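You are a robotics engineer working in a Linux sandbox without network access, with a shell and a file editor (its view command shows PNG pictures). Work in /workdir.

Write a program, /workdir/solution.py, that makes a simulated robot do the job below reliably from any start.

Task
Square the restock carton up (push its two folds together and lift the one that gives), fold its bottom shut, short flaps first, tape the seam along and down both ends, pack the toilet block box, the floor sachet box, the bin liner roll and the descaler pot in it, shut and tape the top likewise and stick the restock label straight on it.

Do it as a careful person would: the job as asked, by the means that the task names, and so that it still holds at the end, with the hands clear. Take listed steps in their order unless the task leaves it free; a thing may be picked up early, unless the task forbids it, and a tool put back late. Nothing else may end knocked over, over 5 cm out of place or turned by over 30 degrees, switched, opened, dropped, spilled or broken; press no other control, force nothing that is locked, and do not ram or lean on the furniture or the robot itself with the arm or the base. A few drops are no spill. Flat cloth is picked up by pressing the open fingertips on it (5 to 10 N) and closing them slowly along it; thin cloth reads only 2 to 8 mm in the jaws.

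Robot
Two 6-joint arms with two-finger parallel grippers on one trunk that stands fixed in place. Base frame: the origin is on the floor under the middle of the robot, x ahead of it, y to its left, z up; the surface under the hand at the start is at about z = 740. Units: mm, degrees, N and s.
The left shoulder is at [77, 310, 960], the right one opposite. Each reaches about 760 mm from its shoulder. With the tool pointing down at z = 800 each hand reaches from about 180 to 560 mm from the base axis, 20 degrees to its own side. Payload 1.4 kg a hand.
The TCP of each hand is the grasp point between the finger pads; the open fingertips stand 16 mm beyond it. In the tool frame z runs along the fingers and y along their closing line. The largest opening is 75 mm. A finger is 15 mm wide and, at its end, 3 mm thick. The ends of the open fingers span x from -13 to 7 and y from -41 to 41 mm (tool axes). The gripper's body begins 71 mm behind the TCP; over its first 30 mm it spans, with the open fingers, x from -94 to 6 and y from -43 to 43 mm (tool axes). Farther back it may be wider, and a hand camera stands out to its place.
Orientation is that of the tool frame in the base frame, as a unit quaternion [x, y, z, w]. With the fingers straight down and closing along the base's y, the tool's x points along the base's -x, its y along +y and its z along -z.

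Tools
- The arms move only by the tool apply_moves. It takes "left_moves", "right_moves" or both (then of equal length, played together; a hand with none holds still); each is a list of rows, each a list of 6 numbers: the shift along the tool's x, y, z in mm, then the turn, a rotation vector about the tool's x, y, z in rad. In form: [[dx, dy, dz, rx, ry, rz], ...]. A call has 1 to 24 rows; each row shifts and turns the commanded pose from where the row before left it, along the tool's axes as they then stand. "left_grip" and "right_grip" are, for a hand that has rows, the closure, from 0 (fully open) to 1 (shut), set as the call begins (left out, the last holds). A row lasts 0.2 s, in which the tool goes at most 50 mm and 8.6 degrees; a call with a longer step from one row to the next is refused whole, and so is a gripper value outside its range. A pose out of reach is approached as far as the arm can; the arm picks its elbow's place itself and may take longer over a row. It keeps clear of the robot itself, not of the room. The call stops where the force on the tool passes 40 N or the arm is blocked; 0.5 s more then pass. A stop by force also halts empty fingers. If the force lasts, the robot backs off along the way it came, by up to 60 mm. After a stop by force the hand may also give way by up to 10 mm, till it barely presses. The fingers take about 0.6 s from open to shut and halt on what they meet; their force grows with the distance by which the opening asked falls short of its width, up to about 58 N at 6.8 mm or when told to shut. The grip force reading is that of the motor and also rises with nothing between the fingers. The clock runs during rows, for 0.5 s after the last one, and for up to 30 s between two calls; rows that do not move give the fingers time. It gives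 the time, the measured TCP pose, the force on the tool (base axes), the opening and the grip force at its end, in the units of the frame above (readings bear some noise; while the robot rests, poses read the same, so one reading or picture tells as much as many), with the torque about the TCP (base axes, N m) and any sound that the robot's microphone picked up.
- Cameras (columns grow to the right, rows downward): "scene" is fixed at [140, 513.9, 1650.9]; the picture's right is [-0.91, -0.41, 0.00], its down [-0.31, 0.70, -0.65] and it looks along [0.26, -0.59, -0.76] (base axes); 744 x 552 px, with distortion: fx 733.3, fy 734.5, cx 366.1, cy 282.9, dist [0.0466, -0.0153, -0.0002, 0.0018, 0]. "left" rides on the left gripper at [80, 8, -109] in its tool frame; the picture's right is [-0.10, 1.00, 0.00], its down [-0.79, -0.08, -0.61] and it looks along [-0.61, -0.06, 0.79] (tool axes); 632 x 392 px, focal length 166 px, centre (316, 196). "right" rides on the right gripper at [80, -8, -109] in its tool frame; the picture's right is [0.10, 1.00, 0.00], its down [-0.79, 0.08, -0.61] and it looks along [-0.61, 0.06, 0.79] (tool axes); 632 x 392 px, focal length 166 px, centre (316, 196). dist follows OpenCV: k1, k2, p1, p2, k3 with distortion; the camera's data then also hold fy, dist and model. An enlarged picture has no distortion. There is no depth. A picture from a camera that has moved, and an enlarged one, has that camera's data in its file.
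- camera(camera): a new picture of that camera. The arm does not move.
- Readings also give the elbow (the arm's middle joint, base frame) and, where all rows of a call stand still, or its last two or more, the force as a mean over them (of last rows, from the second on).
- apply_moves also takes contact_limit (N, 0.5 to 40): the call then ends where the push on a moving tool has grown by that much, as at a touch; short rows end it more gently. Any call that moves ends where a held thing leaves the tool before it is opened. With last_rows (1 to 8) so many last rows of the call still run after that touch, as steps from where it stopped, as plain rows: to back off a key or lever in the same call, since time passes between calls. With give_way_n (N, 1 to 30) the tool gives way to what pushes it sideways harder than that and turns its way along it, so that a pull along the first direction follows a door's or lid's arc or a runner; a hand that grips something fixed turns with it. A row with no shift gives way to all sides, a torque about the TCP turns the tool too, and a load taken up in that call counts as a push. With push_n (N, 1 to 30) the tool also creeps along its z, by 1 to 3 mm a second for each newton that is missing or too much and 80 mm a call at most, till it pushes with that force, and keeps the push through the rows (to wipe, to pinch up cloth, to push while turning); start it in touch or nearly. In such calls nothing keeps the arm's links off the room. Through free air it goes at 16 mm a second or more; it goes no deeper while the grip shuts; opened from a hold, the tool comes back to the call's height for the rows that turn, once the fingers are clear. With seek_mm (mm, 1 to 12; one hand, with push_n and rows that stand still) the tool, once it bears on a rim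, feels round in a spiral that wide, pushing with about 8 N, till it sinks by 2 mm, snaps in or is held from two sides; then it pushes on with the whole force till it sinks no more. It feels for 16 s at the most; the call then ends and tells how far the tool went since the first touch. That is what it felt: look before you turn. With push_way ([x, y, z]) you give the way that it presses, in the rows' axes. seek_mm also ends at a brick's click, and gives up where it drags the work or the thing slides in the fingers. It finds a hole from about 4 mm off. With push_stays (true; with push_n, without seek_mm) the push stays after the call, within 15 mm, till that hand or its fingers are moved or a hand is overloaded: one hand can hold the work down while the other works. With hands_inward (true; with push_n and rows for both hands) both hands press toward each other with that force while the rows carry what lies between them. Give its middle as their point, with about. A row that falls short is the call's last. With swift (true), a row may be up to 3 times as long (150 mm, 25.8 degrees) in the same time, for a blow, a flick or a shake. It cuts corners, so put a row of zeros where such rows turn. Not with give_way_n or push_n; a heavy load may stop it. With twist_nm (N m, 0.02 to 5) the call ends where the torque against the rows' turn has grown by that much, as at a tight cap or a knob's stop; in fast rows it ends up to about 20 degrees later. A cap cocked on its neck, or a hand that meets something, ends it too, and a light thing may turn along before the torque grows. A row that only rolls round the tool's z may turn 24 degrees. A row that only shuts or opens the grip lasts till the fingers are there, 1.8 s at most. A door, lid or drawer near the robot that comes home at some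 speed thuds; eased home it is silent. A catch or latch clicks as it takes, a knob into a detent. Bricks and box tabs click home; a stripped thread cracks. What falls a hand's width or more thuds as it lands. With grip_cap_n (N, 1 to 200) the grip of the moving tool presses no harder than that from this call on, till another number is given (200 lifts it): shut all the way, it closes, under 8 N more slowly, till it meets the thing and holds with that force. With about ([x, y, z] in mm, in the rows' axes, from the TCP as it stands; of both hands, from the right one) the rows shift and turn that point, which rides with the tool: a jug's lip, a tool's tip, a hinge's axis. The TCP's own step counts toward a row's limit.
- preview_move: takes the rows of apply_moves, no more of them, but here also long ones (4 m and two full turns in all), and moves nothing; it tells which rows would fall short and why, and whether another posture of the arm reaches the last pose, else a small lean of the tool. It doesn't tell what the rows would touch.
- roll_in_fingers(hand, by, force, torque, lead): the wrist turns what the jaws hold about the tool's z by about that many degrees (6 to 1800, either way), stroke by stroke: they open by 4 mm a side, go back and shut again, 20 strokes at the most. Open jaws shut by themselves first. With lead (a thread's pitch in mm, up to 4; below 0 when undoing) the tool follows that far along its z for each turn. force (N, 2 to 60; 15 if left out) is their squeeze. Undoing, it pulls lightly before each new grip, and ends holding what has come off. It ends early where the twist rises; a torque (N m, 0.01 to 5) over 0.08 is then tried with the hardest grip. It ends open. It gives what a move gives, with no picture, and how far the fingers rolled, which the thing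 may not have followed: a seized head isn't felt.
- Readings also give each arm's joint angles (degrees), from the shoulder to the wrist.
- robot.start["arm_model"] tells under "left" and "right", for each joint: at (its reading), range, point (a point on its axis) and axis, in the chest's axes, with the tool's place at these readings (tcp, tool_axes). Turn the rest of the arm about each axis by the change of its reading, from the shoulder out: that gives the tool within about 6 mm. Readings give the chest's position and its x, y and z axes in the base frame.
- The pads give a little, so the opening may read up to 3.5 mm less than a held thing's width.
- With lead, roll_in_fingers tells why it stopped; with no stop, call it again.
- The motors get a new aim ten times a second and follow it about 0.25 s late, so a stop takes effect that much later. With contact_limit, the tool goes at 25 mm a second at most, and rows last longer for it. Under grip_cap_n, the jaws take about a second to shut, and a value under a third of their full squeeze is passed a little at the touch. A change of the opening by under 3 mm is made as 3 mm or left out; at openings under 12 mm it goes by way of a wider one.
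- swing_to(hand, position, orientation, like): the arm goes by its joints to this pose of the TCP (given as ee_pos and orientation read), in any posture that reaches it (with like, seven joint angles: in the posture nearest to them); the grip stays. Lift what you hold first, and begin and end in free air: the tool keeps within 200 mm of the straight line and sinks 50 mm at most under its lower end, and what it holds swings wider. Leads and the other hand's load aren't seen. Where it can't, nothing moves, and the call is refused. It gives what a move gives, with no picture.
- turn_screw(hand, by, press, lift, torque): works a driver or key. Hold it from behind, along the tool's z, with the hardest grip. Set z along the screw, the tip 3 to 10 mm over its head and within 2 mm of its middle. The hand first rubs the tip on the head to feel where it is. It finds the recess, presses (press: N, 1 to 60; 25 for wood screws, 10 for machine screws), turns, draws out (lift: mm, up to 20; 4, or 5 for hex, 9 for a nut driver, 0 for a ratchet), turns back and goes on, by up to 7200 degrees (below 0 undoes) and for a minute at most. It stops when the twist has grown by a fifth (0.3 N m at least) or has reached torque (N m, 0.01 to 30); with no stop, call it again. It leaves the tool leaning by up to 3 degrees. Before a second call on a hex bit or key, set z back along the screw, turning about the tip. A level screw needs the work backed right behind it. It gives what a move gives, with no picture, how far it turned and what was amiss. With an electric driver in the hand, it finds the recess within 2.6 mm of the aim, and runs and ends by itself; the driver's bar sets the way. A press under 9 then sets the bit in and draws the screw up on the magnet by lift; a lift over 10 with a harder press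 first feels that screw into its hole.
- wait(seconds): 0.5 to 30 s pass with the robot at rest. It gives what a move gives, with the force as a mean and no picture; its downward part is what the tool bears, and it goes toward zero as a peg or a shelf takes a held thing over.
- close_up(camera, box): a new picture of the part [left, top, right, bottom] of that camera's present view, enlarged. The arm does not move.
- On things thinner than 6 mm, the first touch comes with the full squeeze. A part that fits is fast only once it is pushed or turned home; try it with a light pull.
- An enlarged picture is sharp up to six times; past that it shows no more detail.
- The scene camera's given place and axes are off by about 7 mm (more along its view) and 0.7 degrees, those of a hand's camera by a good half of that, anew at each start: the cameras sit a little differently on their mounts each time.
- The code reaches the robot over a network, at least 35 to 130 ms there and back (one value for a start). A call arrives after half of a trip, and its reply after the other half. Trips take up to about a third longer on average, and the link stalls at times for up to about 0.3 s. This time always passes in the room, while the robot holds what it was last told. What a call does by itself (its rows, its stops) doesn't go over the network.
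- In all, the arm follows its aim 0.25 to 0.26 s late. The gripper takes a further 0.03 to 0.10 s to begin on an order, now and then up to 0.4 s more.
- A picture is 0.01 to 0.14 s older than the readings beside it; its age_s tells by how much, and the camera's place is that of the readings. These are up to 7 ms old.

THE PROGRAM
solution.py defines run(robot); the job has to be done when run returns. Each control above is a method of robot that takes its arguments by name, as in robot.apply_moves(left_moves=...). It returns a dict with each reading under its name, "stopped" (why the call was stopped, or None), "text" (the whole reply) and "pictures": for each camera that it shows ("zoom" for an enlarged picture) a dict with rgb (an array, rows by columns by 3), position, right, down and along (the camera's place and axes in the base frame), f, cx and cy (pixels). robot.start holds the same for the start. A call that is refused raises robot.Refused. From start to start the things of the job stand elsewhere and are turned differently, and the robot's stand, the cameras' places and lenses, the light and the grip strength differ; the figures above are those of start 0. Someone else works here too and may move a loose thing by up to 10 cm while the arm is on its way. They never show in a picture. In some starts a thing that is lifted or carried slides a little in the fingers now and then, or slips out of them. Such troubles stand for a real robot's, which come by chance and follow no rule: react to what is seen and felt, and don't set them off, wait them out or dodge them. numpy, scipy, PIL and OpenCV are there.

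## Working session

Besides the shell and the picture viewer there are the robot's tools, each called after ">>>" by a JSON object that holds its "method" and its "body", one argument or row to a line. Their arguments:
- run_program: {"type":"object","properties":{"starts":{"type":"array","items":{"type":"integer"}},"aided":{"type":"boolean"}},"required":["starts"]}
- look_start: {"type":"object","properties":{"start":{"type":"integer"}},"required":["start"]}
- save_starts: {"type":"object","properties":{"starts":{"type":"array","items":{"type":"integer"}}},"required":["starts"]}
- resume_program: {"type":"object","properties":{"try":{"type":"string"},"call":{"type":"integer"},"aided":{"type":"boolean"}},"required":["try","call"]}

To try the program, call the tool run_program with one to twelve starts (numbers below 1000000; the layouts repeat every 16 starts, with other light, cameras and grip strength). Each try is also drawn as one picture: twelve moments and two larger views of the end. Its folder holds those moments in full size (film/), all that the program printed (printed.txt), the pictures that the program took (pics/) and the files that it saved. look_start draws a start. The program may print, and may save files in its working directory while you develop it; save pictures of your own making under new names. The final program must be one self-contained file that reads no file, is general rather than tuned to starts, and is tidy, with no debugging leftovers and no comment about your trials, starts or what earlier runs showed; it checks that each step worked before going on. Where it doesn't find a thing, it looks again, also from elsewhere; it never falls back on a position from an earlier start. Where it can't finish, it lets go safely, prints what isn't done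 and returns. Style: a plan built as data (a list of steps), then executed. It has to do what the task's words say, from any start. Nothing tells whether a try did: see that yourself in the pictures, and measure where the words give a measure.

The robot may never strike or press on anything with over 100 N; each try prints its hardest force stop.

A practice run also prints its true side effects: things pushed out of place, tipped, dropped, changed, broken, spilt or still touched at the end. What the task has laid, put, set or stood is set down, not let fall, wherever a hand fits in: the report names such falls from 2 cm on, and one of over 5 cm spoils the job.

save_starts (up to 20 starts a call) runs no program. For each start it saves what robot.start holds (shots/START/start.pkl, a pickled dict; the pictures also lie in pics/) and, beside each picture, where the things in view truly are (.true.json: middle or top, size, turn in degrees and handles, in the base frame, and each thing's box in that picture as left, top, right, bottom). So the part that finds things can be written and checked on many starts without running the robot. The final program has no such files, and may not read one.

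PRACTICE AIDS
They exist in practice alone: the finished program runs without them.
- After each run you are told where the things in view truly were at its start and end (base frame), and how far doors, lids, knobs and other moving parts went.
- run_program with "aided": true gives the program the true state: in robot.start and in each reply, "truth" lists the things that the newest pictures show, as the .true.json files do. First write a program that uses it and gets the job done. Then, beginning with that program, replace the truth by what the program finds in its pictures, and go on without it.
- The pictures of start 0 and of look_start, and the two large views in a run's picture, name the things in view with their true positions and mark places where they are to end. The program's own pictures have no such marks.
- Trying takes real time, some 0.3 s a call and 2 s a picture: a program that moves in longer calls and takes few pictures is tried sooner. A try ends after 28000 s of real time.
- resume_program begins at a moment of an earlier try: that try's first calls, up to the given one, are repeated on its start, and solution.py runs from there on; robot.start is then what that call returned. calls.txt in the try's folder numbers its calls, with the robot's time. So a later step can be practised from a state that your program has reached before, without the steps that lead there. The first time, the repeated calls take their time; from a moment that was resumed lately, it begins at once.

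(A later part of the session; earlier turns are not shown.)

View /workdir/v/a.png

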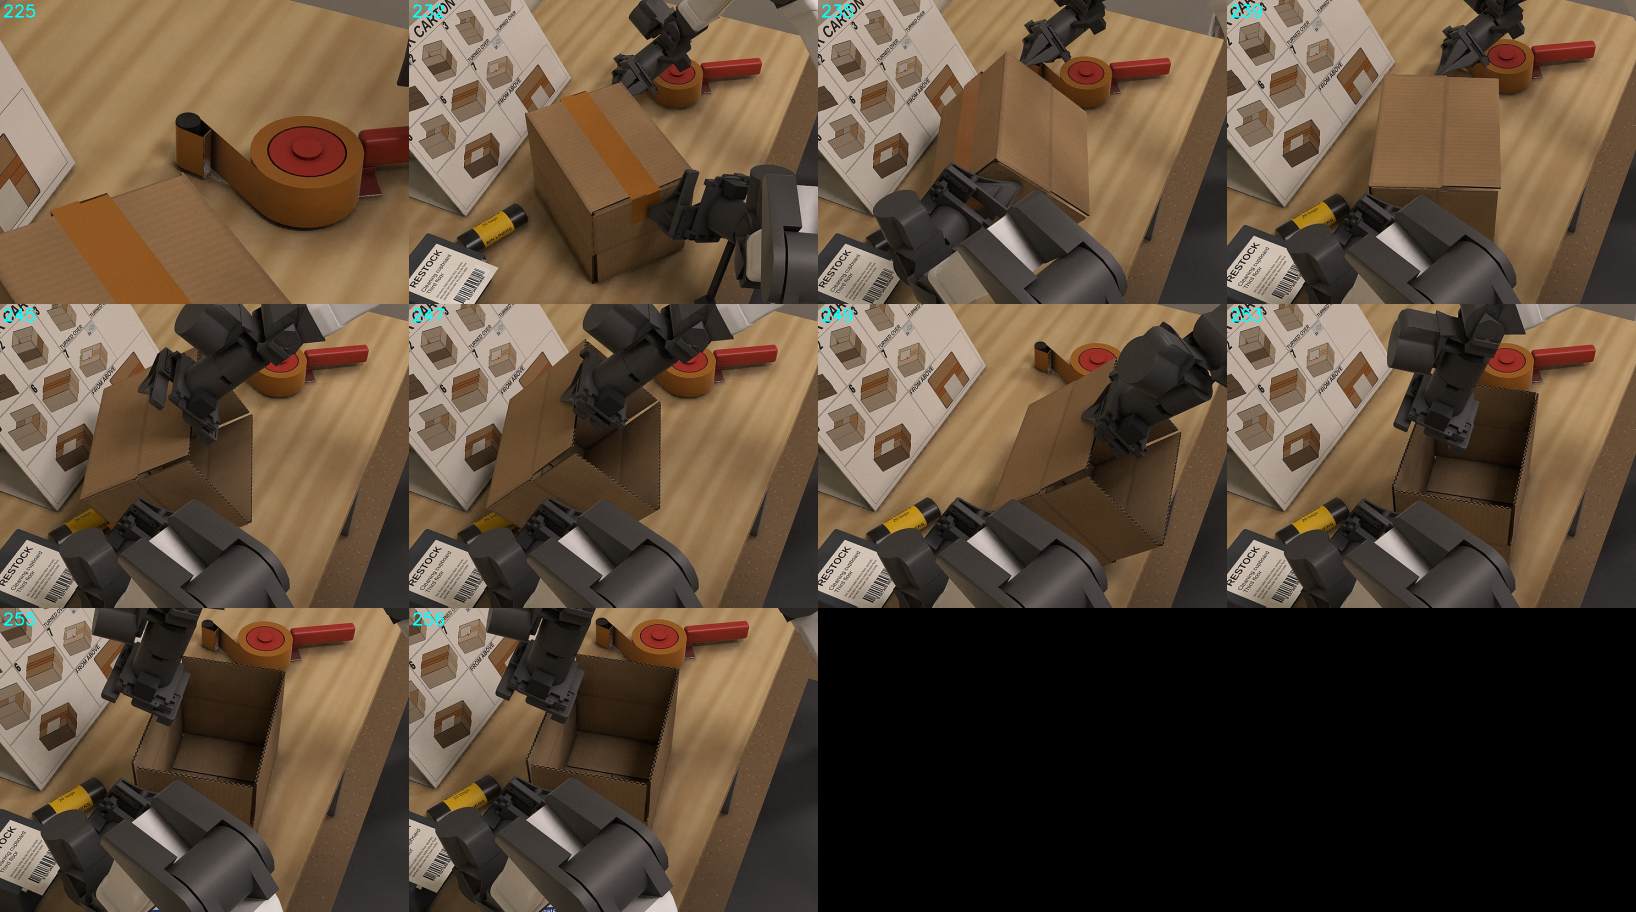

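```bash
cd /workdir && ls && cat core.py
```

```text
__pycache__
align.py
ba.py
carton.py
carve.py
chk.py
core.py
d1.py
d10.py
d11.py
d12.py
d2.py
d3.py
d4.py
d5.py
d6.py
d7.py
d8.py
d9.py
dev.py
devjob.py
dry.py
dry0.py
fit1.py
fit2.py
geo.py
ghost.py
job.py
kin.py
last.sh
lay.py
ov.py
pba.py
pics
runs
sfm.py
shots
solution.py
start0
v
vis.py
import cv2
import numpy as np
from scipy import ndimage, optimize, sparse, spatial
from scipy.spatial.transform import Rotation

UP = np.array([0.0, 0.0, 1.0])
NONE = np.zeros(3)
TABLE = 740.0


class Failed(Exception):
    """A step did not work."""


# ---------------------------------------------------------------- geometry

def unit(v):
    v = np.asarray(v, float)
    return v / np.linalg.norm(v, axis=-1, keepdims=True)


def cos(deg):
    return np.cos(np.radians(deg))


def sin(deg):
    return np.sin(np.radians(deg))


def wrap(deg, period=360):
    return (deg + period / 2) % period - period / 2


def level(heading):
    """Horizontal unit vector(s) with this heading."""
    return np.stack([cos(heading), sin(heading), 0.0 * np.asarray(heading)], -1)


def heading(v):
    return np.degrees(np.arctan2(v[..., 1], v[..., 0]))


def spin(axis, deg):
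    """Rotation matrices about an axis."""
    vectors = unit(axis) * np.radians(deg)[..., None]
    return Rotation.from_rotvec(vectors.reshape(-1, 3)).as_matrix().reshape(vectors.shape + (3,))


def axes(z, x):
    """Rotation whose z is given and whose x is as near as can be to the one given."""
    z, x = np.broadcast_arrays(unit(z), x)
    y = unit(np.cross(z, x))
    return np.stack([np.cross(y, z), y, z], -1)


def leaning(head, tilt, roll):
    """Fingers down, then leaning by `tilt` toward the heading `head`, rolled about their own line."""
    return spin(UP, head) @ spin([0, -1, 0], tilt) @ np.diag([-1.0, 1, -1]) @ spin(UP, roll)


def grid(*values):
    return [v.ravel() for v in np.meshgrid(*values, indexing='ij')]


def pose(point, R=np.eye(3), at=NONE):
    """Pose(s) with orientation R that put the local point `at` on `point`."""
    origin = point - (R @ np.asarray(at, float)[..., None])[..., 0]
    T = np.zeros(origin.shape[:-1] + (4, 4))
    T[..., :3, :3], T[..., :3, 3], T[..., 3, 3] = R, origin, 1
    return T


def place(T, points):
    return np.asarray(points, float) @ np.swapaxes(T[..., :3, :3], -1, -2) + (
        T[..., :3, 3] if np.ndim(points) == 1 else T[..., None, :3, 3])


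def shifted(T, by):
    return pose(T[..., :3, 3] + by, T[..., :3, :3])


def step(A, B):
    """Shift and rotation vector that lead from pose A to pose B, in A's axes."""
    D = np.linalg.inv(A) @ B
    return np.r_[D[:3, 3], Rotation.from_matrix(D[:3, :3]).as_rotvec()]


def between(A, B, t):
    s = step(A, B) * t
    return A @ pose(s[:3], Rotation.from_rotvec(s[3:]).as_matrix())


def pieces(A, B, mm, deg):
    """How many steps of this length and angle it takes from A to B."""
    s = step(A, B)
    return int(np.ceil(max(np.linalg.norm(s[:3]) / mm, np.degrees(np.linalg.norm(s[3:])) / deg, 1)))


def block(T, size, centre=NONE):
    """An obstacle: a box of this size about a point of the frame T."""
    return place(T, centre), T[:3, :3], np.asarray(size) / 2


def clearance(centres, radii, obstacles):
    """Smallest gap between spheres and obstacles, which are blocks or (centres, radii) of spheres."""
    c = centres.astype(np.float32)
    gap = np.full(c.shape[:-1], 999, np.float32)
    for obstacle in obstacles:
        parts = [np.asarray(part, np.float32) for part in obstacle]
        if len(parts) == 3:
            d = np.abs((c - parts[0]) @ parts[1]) - parts[2]
            out = np.maximum(d, 0)
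            deep = np.maximum(np.maximum(d[..., 0], d[..., 1]), d[..., 2])
            gap = np.minimum(gap, np.sqrt(np.einsum('...i,...i', out, out)) + np.minimum(deep, 0))
        else:
            d = (c * c).sum(-1)[..., None] - 2 * c @ parts[0].T + (parts[0] ** 2).sum(-1)
            gap = np.minimum(gap, (np.sqrt(np.maximum(d, 0)) - parts[1]).min(-1))
    return (gap - radii).min(-1)


# ---------------------------------------------------------------- arms

LOW = np.array([-148, -88, 2, -88, 2, -118.0])
HIGH = np.array([173, 118, 175, 88, 178, 118.0])
UPPER, FORE, FORE_BEND, WRIST, HAND, HAND_ASIDE = 264.0, 252.3, 13.76, 73.8, 166.4, 44.2
FRICTION = np.array([0.26, 0.72, 0.5, 0.45, 0.45, 0.35])        # degrees by which a joint trails
STIFFNESS = np.array([80, 80, 80, 11.5, 11.5, 11.0])            # N m per radian
SWEEP = np.array([8, 8, 6, 4, 3, 2.5])                          # mm that a degree sweeps
TIP = np.array([-1.0, 0.0, 13.0])
FINGER = [(-4, 12, 3), (2, 12, 3), (-14, 0, 4), (2, 0, 4), (-23, -10, 5), (2, -10, 5), (-31, -20, 6.5),
          (-14, -20, 6.5), (1, -20, 6.5), (-42, -30, 8.5), (0, -30, 8.5), (-54, -40, 11), (-28, -40, 11),
          (-1, -40, 11), (-80, -60, 16), (-44, -60, 16), (-6, -60, 16)]
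TRUNK = block(pose([0, 0, 895]), (250, 800, 40))
NOTHING = np.zeros((0, 4))


def stances(apart=12):
    """Orientations of a hand, evenly spread from pointing down to a little above level."""
    head, tilt = np.transpose([(head, tilt) for tilt in range(0, 100, apart)
                               for head in np.linspace(0, 360, int(360 / apart * sin(tilt)) + 1, endpoint=False)])
    return (leaning(head, tilt, 0.0)[:, None] @ spin(UP, np.arange(0, 360, apart))).reshape(-1, 3, 3)


STANCES = stances()
TURNS, NEIGHBOURS = spatial.cKDTree(STANCES.reshape(-1, 9)).query(STANCES.reshape(-1, 9), 20)
TURNS = 8 * TURNS ** 2


class Arm:
    """Shape, kinematics and state of one arm. Poses are true ones: the readings, corrected."""

    def __init__(self, name):
        self.name, self.side = name, 1 if name == 'left' else -1
        self.offset, self.base = np.zeros(6), np.zeros(3)
        self.held, self.weight = NOTHING, (0.0, NONE)
        self.point, self.push, self.lead = TIP, NONE, np.zeros(6)
        self.read = self.sent = self.aim = self.width = self.force = None

    def links(self, q, true=True):
        """Shoulder, elbow, wrist joints and tool pose for these joint angles."""
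        out, across = level(-self.side * q[..., 0]), level(90 - self.side * q[..., 0])

        def along(deg):
            return sin(deg)[..., None] * out + cos(deg)[..., None] * UP

        pitch, yaw, roll = q[..., 1:4].sum(-1), self.side * (q[..., 4:5] - 90), -self.side * q[..., 5:6]
        shoulder = np.array([60, 300 * self.side, 960]) + self.base * true + 20 * out
        elbow = shoulder + UPPER * along(q[..., 1])
        knuckle = elbow + FORE * along(q[..., 1] + q[..., 2] - FORE_BEND)
        wrist = knuckle + WRIST * along(pitch)
        z, n = along(pitch) * cos(yaw) + across * sin(yaw), along(pitch - 90)
        x = -n * cos(roll) - np.cross(z, n) * sin(roll)
        return shoulder, elbow, knuckle, wrist, pose(wrist + HAND * z + HAND_ASIDE * x, axes(z, x))

    def tool(self, q, true=True):
        return self.links(q, true)[-1]

    def joints(self, T, true=True):
        """Joint angles for tool poses, and how far inside their ranges they are."""
        x, z = T[..., :3, 0], T[..., :3, 2]
        w = T[..., :3, 3] - HAND * z - HAND_ASIDE * x - [60, 300 * self.side, 960] - self.base * true
        turn = heading(w)
        pitch = np.degrees(np.arctan2((z * level(turn)).sum(-1), z[..., 2]))
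        pitch = wrap(pitch - 110) + 110
        yaw = np.degrees(np.arcsin(np.clip((z * level(turn + 90)).sum(-1), -1, 1)))
        r = np.hypot(w[..., 0], w[..., 1]) - 20 - WRIST * sin(pitch)
        h = w[..., 2] - WRIST * cos(pitch)
        span = np.hypot(r, h)
        bend = np.degrees(np.arccos(np.clip((span ** 2 - UPPER ** 2 - FORE ** 2) / (2 * UPPER * FORE), -1, 1)))
        lift = np.degrees(np.arctan2(r, h) - np.arctan2(FORE * sin(bend), UPPER + FORE * cos(bend)))
        m = cos(pitch)[..., None] * level(turn) - sin(pitch)[..., None] * UP
        roll = np.degrees(np.arctan2((np.cross(m, x) * z).sum(-1), (m * x).sum(-1)))
        q = np.stack([-self.side * turn, lift, bend + FORE_BEND, pitch - lift - bend - FORE_BEND,
                      90 + self.side * yaw, -self.side * roll], -1)
        room = np.minimum(q - LOW - self.offset.clip(0), HIGH + self.offset.clip(None, 0) - q).min(-1)
        return q, np.minimum(room, (UPPER + FORE - span) / 1.5)

    @property
    def q(self):
        return self.read + self.offset

    @property
    def now(self):
        return self.tool(self.q)

    @property
    def tip(self):
        return place(self.now, TIP)

    def flex(self, q, force, at):
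        """Degrees by which the joints give when the tool's point `at` exerts this force."""
        points = place(self.tool(q + np.r_[np.zeros((1, 6)), np.eye(6) * 0.01]), at)
        return np.degrees((points[1:] - points[0]) @ force / np.radians(10) / STIFFNESS)

    def hand(self, width=None, bare=0):
        """Spheres (x, y, z, r) that fill the gripper and its load, less `bare` mm of the fingertips."""
        half = (self.width if width is None else width) / 2
        balls = [(x, s * min(half + r * (0.5 if z > 5 else 0.9), 50), z, r)
                 for x, z, r in FINGER for s in (1, -1) if z <= 15 - bare]
        balls += [(x, y, -82, 22) for x in (-76, -44, -12) for y in (-22, 22)]
        balls += [(-44, 0, -112, 31), (-44, 0, -140, 31), (87, 8 * self.side, -123, 21)]
        balls += [(x, 8 * self.side, -127, 9) for x in (10, 35, 58)]
        return np.r_[balls, self.held]

    def spheres(self, q, hand):
        shoulder, elbow, knuckle, wrist, T = self.links(q)
        out = level(-self.side * q[..., 0])
        over_elbow, over_wrist = (sin(pitch) * UP - cos(pitch) * out
                                  for pitch in (q[..., 1:3].sum(-1)[..., None], q[..., 1:4].sum(-1)[..., None]))
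        bend, motor = elbow + 60 * over_elbow, wrist + 70 * over_wrist
        limbs = [shoulder + (elbow - shoulder) * t for t in (0.4, 0.7, 1)]
        limbs += [bend + (knuckle - bend) * t for t in (0.1, 0.3, 0.5, 0.75, 1)]
        limbs += [(knuckle + motor) / 2, motor, wrist]
        centres = np.concatenate([np.stack(limbs, -2), place(T, hand[:, :3])], -2)
        return centres, np.r_[45, 45, 50, 48, 42, 40, 38, 42, 40, 40, 38, hand[:, 3]]

    def body(self, T=None, width=None, berth=32):
        """The arm as an obstacle, where it is or with its tool at T."""
        centres, radii = self.spheres(self.q if T is None else self.joints(T)[0], self.hand(width))
        more = np.where(radii >= 16, berth, radii)
        more[len(radii) - len(self.held):] = 10
        return centres, radii + more

    def rate(self, tracks, obstacles, hand):
        """Score candidate tracks (N, K, 4, 4) by joint room and by clearance; 0 is just feasible.

        `obstacles` holds one list for each of the K moments."""
        q, room = self.joints(tracks)
        jump = np.abs(np.diff(q, axis=1)).max((1, 2), initial=0)
        room = np.minimum(room.min(1), 70 - jump)
        gap = np.full(len(tracks), 25.0)
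        for k in np.argsort(np.abs(np.linspace(-1, 1, tracks.shape[1])))[::-1]:
            alive = (room > 0) & (gap > -10)
            if alive.any():
                gap[alive] = np.minimum(gap[alive], clearance(*self.spheres(q[alive, k], hand), obstacles[k]))
        return np.minimum(room / 15, np.where(room > 0, gap / 12, -1))

    def stroke(self, points, obstacles, hand, liking=0):
        """Poses that lead the fingertip through the points, turning the hand as little as room allows."""
        tracks = pose(np.asarray(points)[:, None], STANCES, TIP)
        scores = np.array([self.rate(T[:, None], [near], hand) for T, near in zip(tracks, obstacles)])
        costs = np.where(scores > 0, 1 / scores.clip(0.02, 1.5) ** 2, 1e4 - scores) - liking
        total, back = costs[0], []
        for cost in costs[1:]:
            ways = total[NEIGHBOURS] + TURNS
            back.append(NEIGHBOURS[np.arange(len(ways)), ways.argmin(1)])
            total = ways.min(1) + cost
        picks = [total.argmin()]
        for before in back[::-1]:
            picks.insert(0, before[picks[0]])
        moments = np.arange(len(picks))
        return tracks[moments, picks], scores[moments, picks].min()

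    def route(self, goal, obstacles, hand, want=25):
        """Tool poses along a free way through joint space, found on a random road map."""
        ends = np.array([self.joints(self.aim)[0], self.joints(goal)[0]])
        tight = clearance(*self.spheres(ends, hand), obstacles) - 3
        random = np.random.default_rng(0)

        def free(q):
            away = np.linalg.norm((q[:, None] - ends) * SWEEP, axis=-1)
            return clearance(*self.spheres(q, hand), obstacles) >= (tight + away / 12).min(1).clip(None, want)

        def line(a, b, mm):
            return np.linspace(a, b, int(np.linalg.norm((b - a) * SWEEP) / mm) + 2)

        for count in (0, 200, 600):
            about = ends[0] + random.uniform(-0.5, 1.5, (count, 1)).clip(0, 1) * (ends[1] - ends[0])
            nodes = about + random.normal(size=(count, 6)) * random.uniform(15, 170, (count, 1)) / SWEEP
            nodes = nodes.clip(LOW + [8, 8, 35, 10, 14, 10], HIGH - [8, 8, 8, 10, 14, 10])
            nodes = np.r_[ends, nodes[free(nodes) & (np.abs(self.joints(self.tool(nodes))[0] - nodes) < 1).all(1)]]
            cost = np.linalg.norm((nodes[:, None] - nodes) * SWEEP, axis=-1) + 40
            good = set()
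            for _ in range(400):
                before = sparse.csgraph.dijkstra(cost, indices=1, return_predecessors=True)[1]
                if before[0] < 0:
                    break
                chain = [0]
                while chain[-1] != 1:
                    chain.append(before[chain[-1]])
                for edge in zip(chain, chain[1:]):
                    if edge not in good and not free(line(*nodes[list(edge)], 14)).all():
                        cost[edge] = cost[edge[::-1]] = 0
                        break
                    good.add(edge)
                else:
                    way = [line(nodes[a], nodes[b], 30)[1:] for a, b in zip(chain, chain[1:])]
                    return list(self.tool(np.concatenate(way)))
        raise Failed(f'no free way for the {self.name} arm')


class Rig:
    """Moves the soft arms along true poses, leading the joints by their friction and their load."""

    def __init__(self, robot):
        self.robot = robot
        self.left, self.right = self.arms = Arm('left'), Arm('right')
        self.take(robot.start)
        for arm in self.arms:
            self.rest(arm)

    def take(self, reply):
        for arm in self.arms:
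            if arm.name + '_ee_pos' in reply:
                R = Rotation.from_quat(reply[arm.name + '_orientation']).as_matrix()
                arm.read = arm.joints(pose(reply[arm.name + '_ee_pos'], R), true=False)[0]
                arm.width = reply[arm.name + '_gripper_width']
                arm.force = np.array(reply[arm.name + '_contact_force'])
        return reply

    def other(self, arm):
        return self.right if arm is self.left else self.left

    @staticmethod
    def rest(arm):
        arm.aim, arm.sent, arm.lead, arm.push = arm.now, arm.tool(arm.read, true=False), np.zeros(6), NONE

    def move(self, tracks, push=None, width=None, mm=32, deg=6, **options):
        """Lead the arms together through their poses, ramping to the given pushes (N)."""
        push, width = push or {}, width or {}
        tracks = {arm: np.r_[[arm.aim], np.reshape(track, (-1, 4, 4))] for arm, track in tracks.items()}
        legs = len(next(iter(tracks.values()))) - 1
        pushes = {arm: np.r_[[arm.push], push[arm]] if np.ndim(push.get(arm)) == 2
                  else np.linspace(arm.push, push.get(arm, arm.push), legs + 1) for arm in tracks}
        counts = [max(max(pieces(*tracks[arm][k:k + 2], mm, deg), int(np.ptp(pushes[arm][k:k + 2], axis=0).max() / 2))
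                      for arm in tracks) for k in range(legs)]
        plans = {arm: self.commands(arm, tracks[arm], pushes[arm], counts) for arm in tracks}
        rows = [{arm: plan[0] for arm, plan in plans.items()}]
        for k in range(1, sum(counts) + 1):
            n = max(pieces(plan[k - 1][0], plan[k][0], 48, 8.3) for plan in plans.values())
            rows += [{arm: (between(plan[k - 1][0], plan[k][0], (i + 1) / n), *plan[k][1:])
                      for arm, plan in plans.items()} for i in range(n)]
        for first in range(0, len(rows) - 1, 24):
            part, call = rows[first:first + 25], dict(options)
            for arm in tracks:
                call[arm.name + '_moves'] = [step(a[arm][0], b[arm][0]).tolist() for a, b in zip(part, part[1:])]
                if arm in width:
                    call[arm.name + '_grip'] = 1 - width[arm] / 75
                arm.sent, arm.aim, arm.lead, arm.push = part[-1][arm]
            reply = self.take(self.robot.apply_moves(**call))
            if reply['stopped'] or 'out of reach' in reply['text']:
                for arm in tracks:
                    self.rest(arm)
                raise Failed(f"the robot stopped: {reply['stopped'] or 'a pose was out of reach'}")

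    @staticmethod
    def commands(arm, track, pushes, counts):
        """(pose to send, true aim, friction lead, push) for each row of a track."""
        aims = [between(track[k], track[k + 1], (i + 1) / n) for k, n in enumerate(counts) for i in range(n)]
        forces = np.concatenate([np.linspace(pushes[k], pushes[k + 1], n + 1)[1:] for k, n in enumerate(counts)])
        qs, room = arm.joints(np.array([arm.aim] + aims))
        if room[1:].min() < min(room[0], 0) - 4:
            raise Failed(f'a pose is out of reach of the {arm.name} arm')
        plan = [(arm.sent, arm.aim, arm.lead, arm.push)]
        for aim, q, moved, force in zip(aims, qs[1:], np.diff(qs, axis=0), forces):
            lead = np.clip(plan[-1][2] + 2 * moved, -FRICTION, FRICTION)
            give = arm.flex(q, force, arm.point) + arm.flex(q, UP * arm.weight[0], arm.weight[1])
            order = np.clip(q - arm.offset + lead + give, LOW + 0.3, HIGH - 0.3)
            plan.append((arm.tool(order, true=False), aim, lead, force))
        return plan

    def go(self, arm, track, push=None, width=None, **options):
        self.move({arm: track}, None if push is None else {arm: np.asarray(push, float)},
                  None if width is None else {arm: width}, **options)

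    def travel(self, arm, goal, obstacles, width=None):
        """Go to a pose through free air."""
        hand = np.r_[arm.hand(), arm.hand(width)] if width is not None else arm.hand()
        way = arm.route(goal, [*obstacles, TRUNK, self.other(arm).body(berth=45)], hand)
        self.go(arm, way, push=NONE, width=width, mm=40, deg=7)
```

```bash
cd /workdir && cat carton.py job.py
```

```text
from core import *
# ---------------------------------------------------------------- the carton
LONG, WIDE, FLAP, BOARD, TOP = 240.0, 170.0, 85.0, 4.0, 53.0
RIM = (46.5, 46.5, 51.0, 51.0)      # creases of the flaps, from the middle of the walls


def carton(T, upper=(0, 0, 0, 0), lower=(0, 0, 0, 0)):
    """The squared carton as blocks. T lies in its middle, x along the seam, z toward the `upper` flaps,
    whose angles (0 straight, 90 shut) are given in the order +x, -x, +y, -y."""
    blocks = []
    for k, out in enumerate(level(np.array([0, 180, 90, -90]))):
        middle, length = (out * LONG / 2, WIDE) if k < 2 else (out * WIDE / 2, LONG)
        blocks.append(block(T @ pose(middle, axes(UP, out)), (BOARD, length + BOARD, 2 * RIM[k])))
        for way, angle in ((UP, upper[k]), (-UP, lower[k])):
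            along = cos(angle) * way - sin(angle) * out
            frame = pose(middle + way * RIM[k], axes(along, cos(angle) * out + sin(angle) * way))
            blocks.append(block(T @ frame, (BOARD, length - 6, FLAP), UP * FLAP / 2))
    return blocks
FLOOR = block(pose([500, 0, TABLE - 500]), (3000, 3000, 1000))
def easel(x,y=-270,yaw=0):
    return block(pose([x,y,TABLE],spin(UP,yaw)@spin([0,1,0],25)),(100,430,300),[50,0,150])
GUN = np.array([(0, 0, c, 12) for c in (-17, 0, 17)] + [(-12, 22, c, 7) for c in (-20, 20)]
               + [(a, b, c, 14) for a, b in ((-25, 8), (-50, 14)) for c in (-15, 15)]
               + [(-105 + 25 * cos(t), 59 + 25 * sin(t), 0, 33) for t in range(0, 360, 60)]
               + [(a, 33.5, 0, 18) for a in (-175, -200, -225, -255, -280)], float)
HANDLE = np.array([-235, 33.5, 0])
def grasp(a, tau, flip):
    return pose([a, HANDLE[1], 0], axes([sin(tau), 0, -cos(tau)], [-flip, 0, 0]))
def gun_pose(box, x, z, gam, cant=0):
    x, z, gam = np.asarray(x, float), np.asarray(z) + TOP, np.asarray(gam, float)
    R = spin(UP, cant) @ spin([0, 1, 0], gam) @ np.array([[1, 0, 0], [0, 0, 1.], [0, -1, 0]])
    return box @ pose(np.stack([x, 0 * gam, z], -1), R)
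from carton import *



class Job(Rig):
    def room(self):
        return [FLOOR, *self.things]

    def shape(self, T=None, upper=None):
        return carton(self.box if T is None else T, self.upper if upper is None else upper, self.lower)

    def best(self, arm, tracks, obstacles, hand, what, bonus=0):
        score = arm.rate(tracks, [[TRUNK, *self.room(), *more] for more in obstacles], hand)
        k = np.argmax(np.where(score > 0, score + bonus, score))
        self.note(what, arm.name, len(tracks), 'score', score[k], 'room', arm.joints(tracks[k])[1].min().round(), 'z', tracks[k, 0, :3, 2].round(2), 'x', tracks[k, 0, :3, 0].round(2))
        if score[k] <= 0:
            raise Failed(f'the {arm.name} hand cannot reach to {what}')
        return tracks[k]

    def stroke(self, arm, points, obstacles, hand, what, liking=0):
        track, score = arm.stroke(points, [[TRUNK, *self.room(), *more] for more in obstacles], hand, liking)
        self.note(what, arm.name, 'score', score, *[f'{n} {track[k, :3, i].round(2)}' for k in (0, -1) for n, i in (('z', 2), ('x', 0))])
        if score <= 0:
            raise Failed(f'the {arm.name} hand cannot reach to {what}')
        return track

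    def turn_over(self, goal, height):
        """Clamp the carton between the hands by its end walls, give it a quarter turn and set it down."""
        left, right, start = self.left, self.right, self.box
        seam = start[:3, 0]
        swing = wrap(goal[2] - heading(seam))
        part = np.r_[0, 0, 0, np.linspace(0, 1, 7), 1, 1]
        lift = max(start[2, 3], height) + 35
        heights = np.r_[start[2, 3], start[2, 3], start[2, 3] + 20, np.linspace(lift, lift - 25, 7), height - 2, height]
        spots = start[:2, 3] + part[:, None] * (goal[:2] - start[:2, 3])
        turns = spin(UP, swing * part) @ spin(seam, 90 * part)
        boxes = pose(np.c_[spots, heights], turns @ start[:3, :3])
        shapes = [self.shape(T) for T in boxes]
        inward = -boxes[:, :3, 0]
        reach = -inward * np.r_[LONG / 2 + 28, np.full(10, LONG / 2 + 5), LONG / 2 + 28][:, None]
        drives, pivots = place(boxes, [0, -30, 0]) + reach, place(boxes, [0, -58, 0]) - reach
        twist, first, last = grid(np.arange(0, 360, 15), np.arange(-40, 51, 10), np.arange(-40, 51, 10))
        across = (turns @ (spin(seam, twist) @ UP)[:, None, :, None])[..., 0]
        lean = (first[:, None] + (last - first)[:, None] * part)[..., None]
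        R = axes(cos(lean) * inward - sin(lean) * across, across)
        drive = self.best(left, pose(drives, R, TIP), shapes, left.hand(75, 30), 'turn the carton')
        pivot = self.best(right, pose(pivots, STANCES[:, None], TIP), shapes,
                          right.hand(0, 50), 'turn the carton', STANCES[:, :, 2] @ -inward[5] / 3)
        self.travel(left, drive[0], self.room() + shapes[0], 75)
        self.travel(right, pivot[0], self.room() + shapes[0], 0)
        self.move({left: drive[1], right: pivot[1]}, mm=8)
        self.move({left: drive[1], right: pivot[1]}, {left: 7 * inward[1], right: -7 * inward[1]})
        self.watch('clamped')
        self.move({left: drive[2:-2], right: pivot[2:-2]}, {left: 7 * inward[2:-2], right: -7 * inward[2:-2]}, mm=15, deg=4)
        self.watch('turned')
        self.move({left: drive[-2], right: pivot[-2]}, mm=10)
        self.move({left: drive[-2], right: pivot[-2]}, {left: NONE, right: NONE})
        self.move({left: drive[-1], right: pivot[-1]}, mm=10)
        self.box = boxes[-1]
        self.watch('set down')

    def stand_up(self, goal, height):
        """Tip the carton, which lies open toward the robot, upright by its upper long flap."""
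        arm, start = self.right, self.box
        edge = np.array([0, WIDE / 2 + 2, TABLE - height])
        here, there = pose(place(start, edge), start[:3, :3]), pose([*goal[:2], height], spin(UP, goal[2]))
        there = pose(place(there, edge), there[:3, :3] @ spin([1, 0, 0], -90))
        tip = 45
        angles = np.r_[0, 0, 15, 30, tip, tip, tip, tip, 60, 70, 80, 90]
        pivots = np.array([here] * 5 + [shifted(here, 22 * UP), shifted(there, 22 * UP)] + [there] * 5)
        boxes = pivots @ pose(NONE, spin([1, 0, 0], angles), edge)
        skew, flip = grid(np.arange(-45, 46, 15), [1, -1])
        loose = spin([-1, 0, 0], angles - angles.clip(tip, 70))
        jaws = loose @ (spin([0, 1, 0], skew) @ axes(-UP, flip[:, None] * [1, 0, 0]))[:, None]
        tracks = boxes @ pose([0, -WIDE / 2, RIM[3] + 62], jaws)
        tracks[:, 0] = tracks[:, 0] @ pose(-50 * UP)
        shapes = [carton(T, lower=self.lower) for T in boxes]
        track = self.best(arm, tracks, [s[:-2] for s in shapes], arm.hand(50), 'stand the carton up', -np.abs(skew) / 200)
        self.travel(arm, track[0], self.room() + self.shape(), 60)
        self.go(arm, track[1], mm=12)
        self.go(arm, track[2:5], mm=10)
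        self.watch('tipped')
        self.go(arm, arm.aim, width=0)
        self.watch('pinched')
        self.go(arm, track[5:8], mm=15, deg=4)
        self.watch('carried')
        self.go(arm, track[8:10], mm=10, deg=3)
        self.go(arm, arm.aim, width=50)
        self.watch('loose')
        self.go(arm, [*track[10:], shifted(track[-1], 50 * UP)], mm=10)
        self.box = boxes[-1]
        self.watch('free')

    def flap_point(self, k, angle, radius, along=0):
        """Where a fingertip lies on the outside of an upper flap, and the flap's outward normal."""
        out = level([0, 180, 90, -90][k])
        angle, radius = np.asarray(angle)[..., None], np.asarray(radius)[..., None]
        crease = out * (LONG, WIDE)[k // 2] / 2 + UP * RIM[k] + [along, 0, 0]
        normal = cos(angle) * out + sin(angle) * UP
        point = crease + radius * (cos(angle) * UP - sin(angle) * out) + 5 * normal
        return place(self.box, point), normal @ self.box[:3, :3].T

    def fold_short(self, most):
        angles = np.r_[-15, np.linspace(0, most, 10)]
        radii = np.interp(angles, [0, 90], [70, 64])
        shapes = [self.shape(upper=(max(a, 0) + 10, max(a, 0) + 10, *self.upper[2:])) for a in angles]
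        tracks, pushes = {}, {}
        for k, arm in enumerate(self.arms):
            beyond = block(self.box, (300, 300, 2000), [-arm.side * 130, 0, 0])
            points, normals = self.flap_point(k, angles, radii)
            others = [[self.left.body(T, 0)] for T in tracks[self.left]] if k else [[beyond]] * len(angles)
            tracks[arm] = self.stroke(arm, points, [s + o for s, o in zip(shapes, others)], arm.hand(0, 30), 'fold a short flap')
            pushes[arm] = -normals * np.interp(angles, [0, 15, 60, 100], [0, 3.5, 7, 5])[:, None]
        for arm in self.arms:
            self.travel(arm, tracks[arm][0], self.room() + self.shape(), 0)
        self.move({arm: track[1:] for arm, track in tracks.items()}, {arm: f[1:] for arm, f in pushes.items()}, mm=8)
        self.watch('short in')
        self.move({arm: shifted(arm.aim, 75 * UP + 10 * arm.side * self.box[:3, 0]) for arm in self.arms}, {arm: NONE for arm in self.arms}, mm=15)
        self.upper = (68, 68, 0, 0)
        self.watch('free')

    def flap_frame(self, k, angle):
        """Frame on the crease of an upper flap, in the carton's axes: z up the flap, x out of its outer face."""
        out = level([0, 180, 90, -90][k])
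        hinge = pose(out * (LONG, WIDE)[k // 2] / 2 + UP * RIM[k], axes(UP, out))
        return hinge @ pose(NONE, spin([0, -1, 0], angle))

    def pinch_track(self, k, angles, boxes, others):
        """Poses in which the left hand holds the end of a long flap at these angles; first and last stand back."""
        side = 1 if k == 2 else -1
        skew, flip = grid(np.arange(30, 91, 10), [1, -1])
        jaws = spin([side, 0, 0], skew) @ axes(-UP, flip[:, None] * [0, 1, 0])
        tracks = boxes @ self.flap_frame(k, np.array(angles)) @ pose([0, -100 * side, 64], jaws)[:, None]
        tracks[:, [0, -1]] = tracks[:, [0, -1]] @ pose(-60 * UP)
        shapes = [self.shape(T, (90, 90, *self.upper[2:])) for T in boxes]
        shapes = [shape[:3 * k + 1] + shape[3 * k + 2:] + more for shape, more in zip(shapes, others)]
        return self.best(self.left, tracks, shapes, self.left.hand(24, 20), 'bend a long flap')

    def fold_near(self, goal):
        """Hold both short flaps down with the right hand while the left bends the near flap over them
        and draws the carton round by it."""
        left, right, box = self.left, self.right, self.box
        head, = grid(np.arange(-20, 21, 5))
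        bar = pose(place(box, [56, -15, RIM[0] + 2]), leaning(heading(box[:3, 0]) + head, 39, 180), TIP)
        bar = self.best(right, shifted(bar[:, None], np.outer([50, 0], UP)), [self.shape(upper=(115, 115, 0, -60))] * 2,
                        right.hand(0, 20), 'hold the short flaps', -np.abs(head) / 20)
        boxes = np.array([box] * 6 + [between(box, goal, 0.5)] + [goal] * 3)
        track = self.pinch_track(2, [0, 0, 20, 38, 66, 38, 38, 38, 57, 57], boxes, [[right.body(bar[1], 0)]] * 4 + [[]] * 6)
        self.travel(left, track[0], self.room() + self.shape(), 50)
        self.travel(right, bar[0], self.room() + self.shape(), 0)
        self.go(left, track[1], mm=15)
        self.go(left, track[1], width=0)
        self.go(left, track[1], push=-7 * UP)
        self.go(right, bar[1], push=-3 * UP, mm=8)
        self.go(left, track[2:4], push=-6 * UP, mm=6, deg=3)
        self.go(right, shifted(bar[1] @ pose(-20 * UP), 80 * UP), push=NONE, mm=12)
        self.go(left, track[4], push=-5 * UP, mm=6, deg=3)
        self.watch('bent')
        self.go(left, track[5], push=NONE, mm=8, deg=4)
        self.watch('slack')
        self.go(left, track[6:8], mm=10, deg=3)
        self.box = goal
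        self.watch('turned')
        self.go(left, track[8], push=-5 * UP, mm=6, deg=3)
        self.upper = (88, 88, 55, 0)
        angles = np.r_[30, 45, 57, 70, 80, 90]
        points, normals = self.flap_point(2, angles, 64, -70)
        forces = -normals * np.array([0, 0, 3, 5, 6, 9])[:, None]
        shapes = [self.shape(upper=(90, 90, max(a, 55) + 8, 0)) + [left.body()] for a in angles]
        near = self.stroke(right, points, shapes, right.hand(0, 20), 'fold a long flap')
        self.travel(right, near[0], self.room() + self.shape(), 0)
        self.go(right, near[1:3], push=forces[1:3], mm=8)
        self.go(left, left.aim, push=NONE, width=30)
        self.go(left, track[9], mm=12)
        self.go(right, near[3:], push=forces[3:], mm=8)
        self.upper = (90, 90, 90, 0)
        self.watch('near shut')

    def fold_far(self):
        left, right = self.left, self.right
        track = self.pinch_track(3, [0, 0, 25, 50, 70, 50, 36, 36], np.array([self.box] * 8), [[right.body()]] * 8)
        self.travel(left, track[0], self.room() + self.shape(), 50)
        self.go(left, track[1], mm=15)
        self.go(left, track[1], width=0)
        self.go(left, track[2:5], push=np.outer([-5, -5, -5], UP), mm=6, deg=3)
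        self.watch('bent')
        self.go(left, track[5:7], push=NONE, mm=8, deg=4)
        self.go(left, left.aim, width=30)
        self.go(left, track[7], mm=12)
        self.upper = (90, 90, 90, 36)
        self.watch('free')

    def hold_flaps(self):
        """Shut the far flap with the open left hand, which then bears on both sides of the seam."""
        left, right, box = self.left, self.right, self.box
        angles = np.r_[10, 30, 45, 60, 75, 90]
        points, normals = self.flap_point(3, angles, 64, 85)
        tilt, flip = grid(np.arange(0, 61, 10), [0, 180])
        R = leaning(heading(box[:3, 0]) + 180, tilt, flip)
        tracks = pose(points + 22 * box[:3, 1] - 2 * normals, R[:, None], TIP)
        shapes = [self.shape(upper=(90, 90, 90, 90)) + [right.body()] for a in angles]
        track = self.best(left, tracks, shapes, left.hand(44, 25), 'hold the flaps')
        forces = -normals * np.array([0, 0, 2.5, 5, 6.5, 10])[:, None]
        self.travel(left, track[0], self.room() + self.shape(), 44)
        self.go(left, track[1:], push=forces[1:], mm=8)
        self.watch('far shut')
        self.move({left: left.aim, right: right.aim}, {left: -15 * UP, right: NONE})
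        self.go(right, shifted(right.aim, 40 * UP), mm=12)
        self.upper = (90, 90, 90, 90)
        self.watch('held')

    def take_gun(self, gun, a=-195, tau=12):
        right = self.right
        self.grip = grasp(a, tau, -1)
        turn = np.arange(12, 40, 3)
        tracks = gun @ pose([a, HANDLE[1], 0], spin(UP, turn), [a, HANDLE[1], 0]) @ self.grip
        tracks = np.stack([tracks @ pose(-60 * UP), tracks], 1)
        track = self.best(right, tracks, [self.shape()] * 2, right.hand(60, 30), 'take the tape gun', -turn / 14)
        body = place(gun, GUN[:, :3]), GUN[:, 3]
        self.travel(right, track[0], self.room() + self.shape() + [body], 70)
        self.go(right, track[1], mm=15)
        self.go(right, track[1], width=0)
        inside = np.linalg.inv(self.grip)
        right.held = np.c_[place(inside, GUN[:, :3]), GUN[:, 3]]
        right.weight, right.point = (4.2, place(inside, [-130, 45, 0])), place(inside, NONE)
        self.go(right, shifted(track[1], 60 * UP), mm=15)

    def roll(self, path, hold, cant=0):
        """Lead the gun's roller along rows of (x, z, lean, push along the seam, push down), while the left
        hand keeps the carton where it is."""
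        left, right, seam = self.left, self.right, self.box[:3, 0]
        x, z, lean, along, down = np.transpose(path)
        self.move({right: gun_pose(self.box, x, z, lean, cant) @ self.grip, left: [left.aim] * len(x)},
                  {right: np.outer(along, seam) - np.outer(down, UP), left: -np.outer(0.65 * along, seam) - hold * UP}, mm=7, deg=3)
        self.roller(path[-1])

    def tape(self):
        left, right, box = self.left, self.right, self.box
        self.travel(right, gun_pose(box, -160, -60, 80) @ self.grip, self.room() + self.shape())
        self.roll([(-134, -60, 80, 0, 0), (-133, -60, 80, 5, 0), (-133, -12, 80, 5, -0.7)], 15)
        self.roll([(-133, -4, 82, 1.5, -0.7), (-130, 6, 84, 1, -0.5), (-122, 11, 87, 0.7, 0), (-114, 11, 90, 0.5, 0.5)], 15)
        self.roll([(-114, 11, 90, 0, 7), (10, 11, 95, 0.5, 7)], 12)
        rest = [(10, 10, 95), (60, 10, 110), (112, 10, 128), (144, 0, 145), (134, -20, 155), (134, -62, 155), (140, -60, 115)]
        bodies = [right.body(gun_pose(box, *row) @ self.grip, berth=70) for row in rest]
        x, k = grid([20, 60, 95], np.flatnonzero(STANCES[:, 2, 2] < -0.5))
        spots = pose(place(box, np.c_[x, 0 * x - 55, 0 * x + TOP + 2]), STANCES[k], TIP)
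        hold = self.best(left, spots[:, None], [self.shape() + bodies], left.hand(0, 30), 'hold the carton', -x / 200)[0]
        self.go(left, left.aim, push=NONE)
        self.go(left, shifted(left.aim, 25 * UP + 10 * box[:3, 0]), mm=10)
        self.travel(left, shifted(hold, 25 * UP), self.room() + self.shape(), 0)
        self.go(left, hold, mm=8)
        self.go(left, hold, push=-8 * UP)
        self.roll([(114, 11, 128, 0.5, 7), (114, 11, 130, 0.5, 1)], 8)
        self.roll([(128, 11, 136, 0, 0.5), (143, 2, 145, 0, 0), (143, -18, 155, 0, 0)], 12, 3)
        self.roll([(136, -18, 155, 0, 0), (134, -18, 155, -4.5, 0), (134, -64, 155, -4.5, 0.5)], 15, 3)
        for lean in (130, 122, 114):
            self.roll([(max(136, 122 + 12 * cos(lean) + 28.6 * sin(lean)), -62, lean, -4.5, 0)], 15)
            if 'snap' in self.last['text']:
                break
        self.roll([(140, -60, lean, 0, 0), (160, -50, 125, 0, 0), (165, 35, 115, 0, 0)], 5)
        self.go(left, left.aim, push=NONE)
        self.go(left, shifted(left.aim, 40 * UP), mm=10)

    def park(self, arm):
        self.travel(arm, pose([300, 330 * arm.side, 1000], leaning(0, 15, 0)), self.room() + self.shape())

    def put_gun(self, gun):
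        right = self.right
        down = gun @ self.grip
        self.travel(right, shifted(down, 40 * UP), self.room() + self.shape())
        self.go(right, shifted(down, UP), mm=8)
        right.held, right.weight, right.point = NOTHING, (0.0, NONE), TIP
        self.go(right, down)
        self.go(right, down, width=60)
        self.go(right, down @ pose(-70 * UP), mm=15)
```

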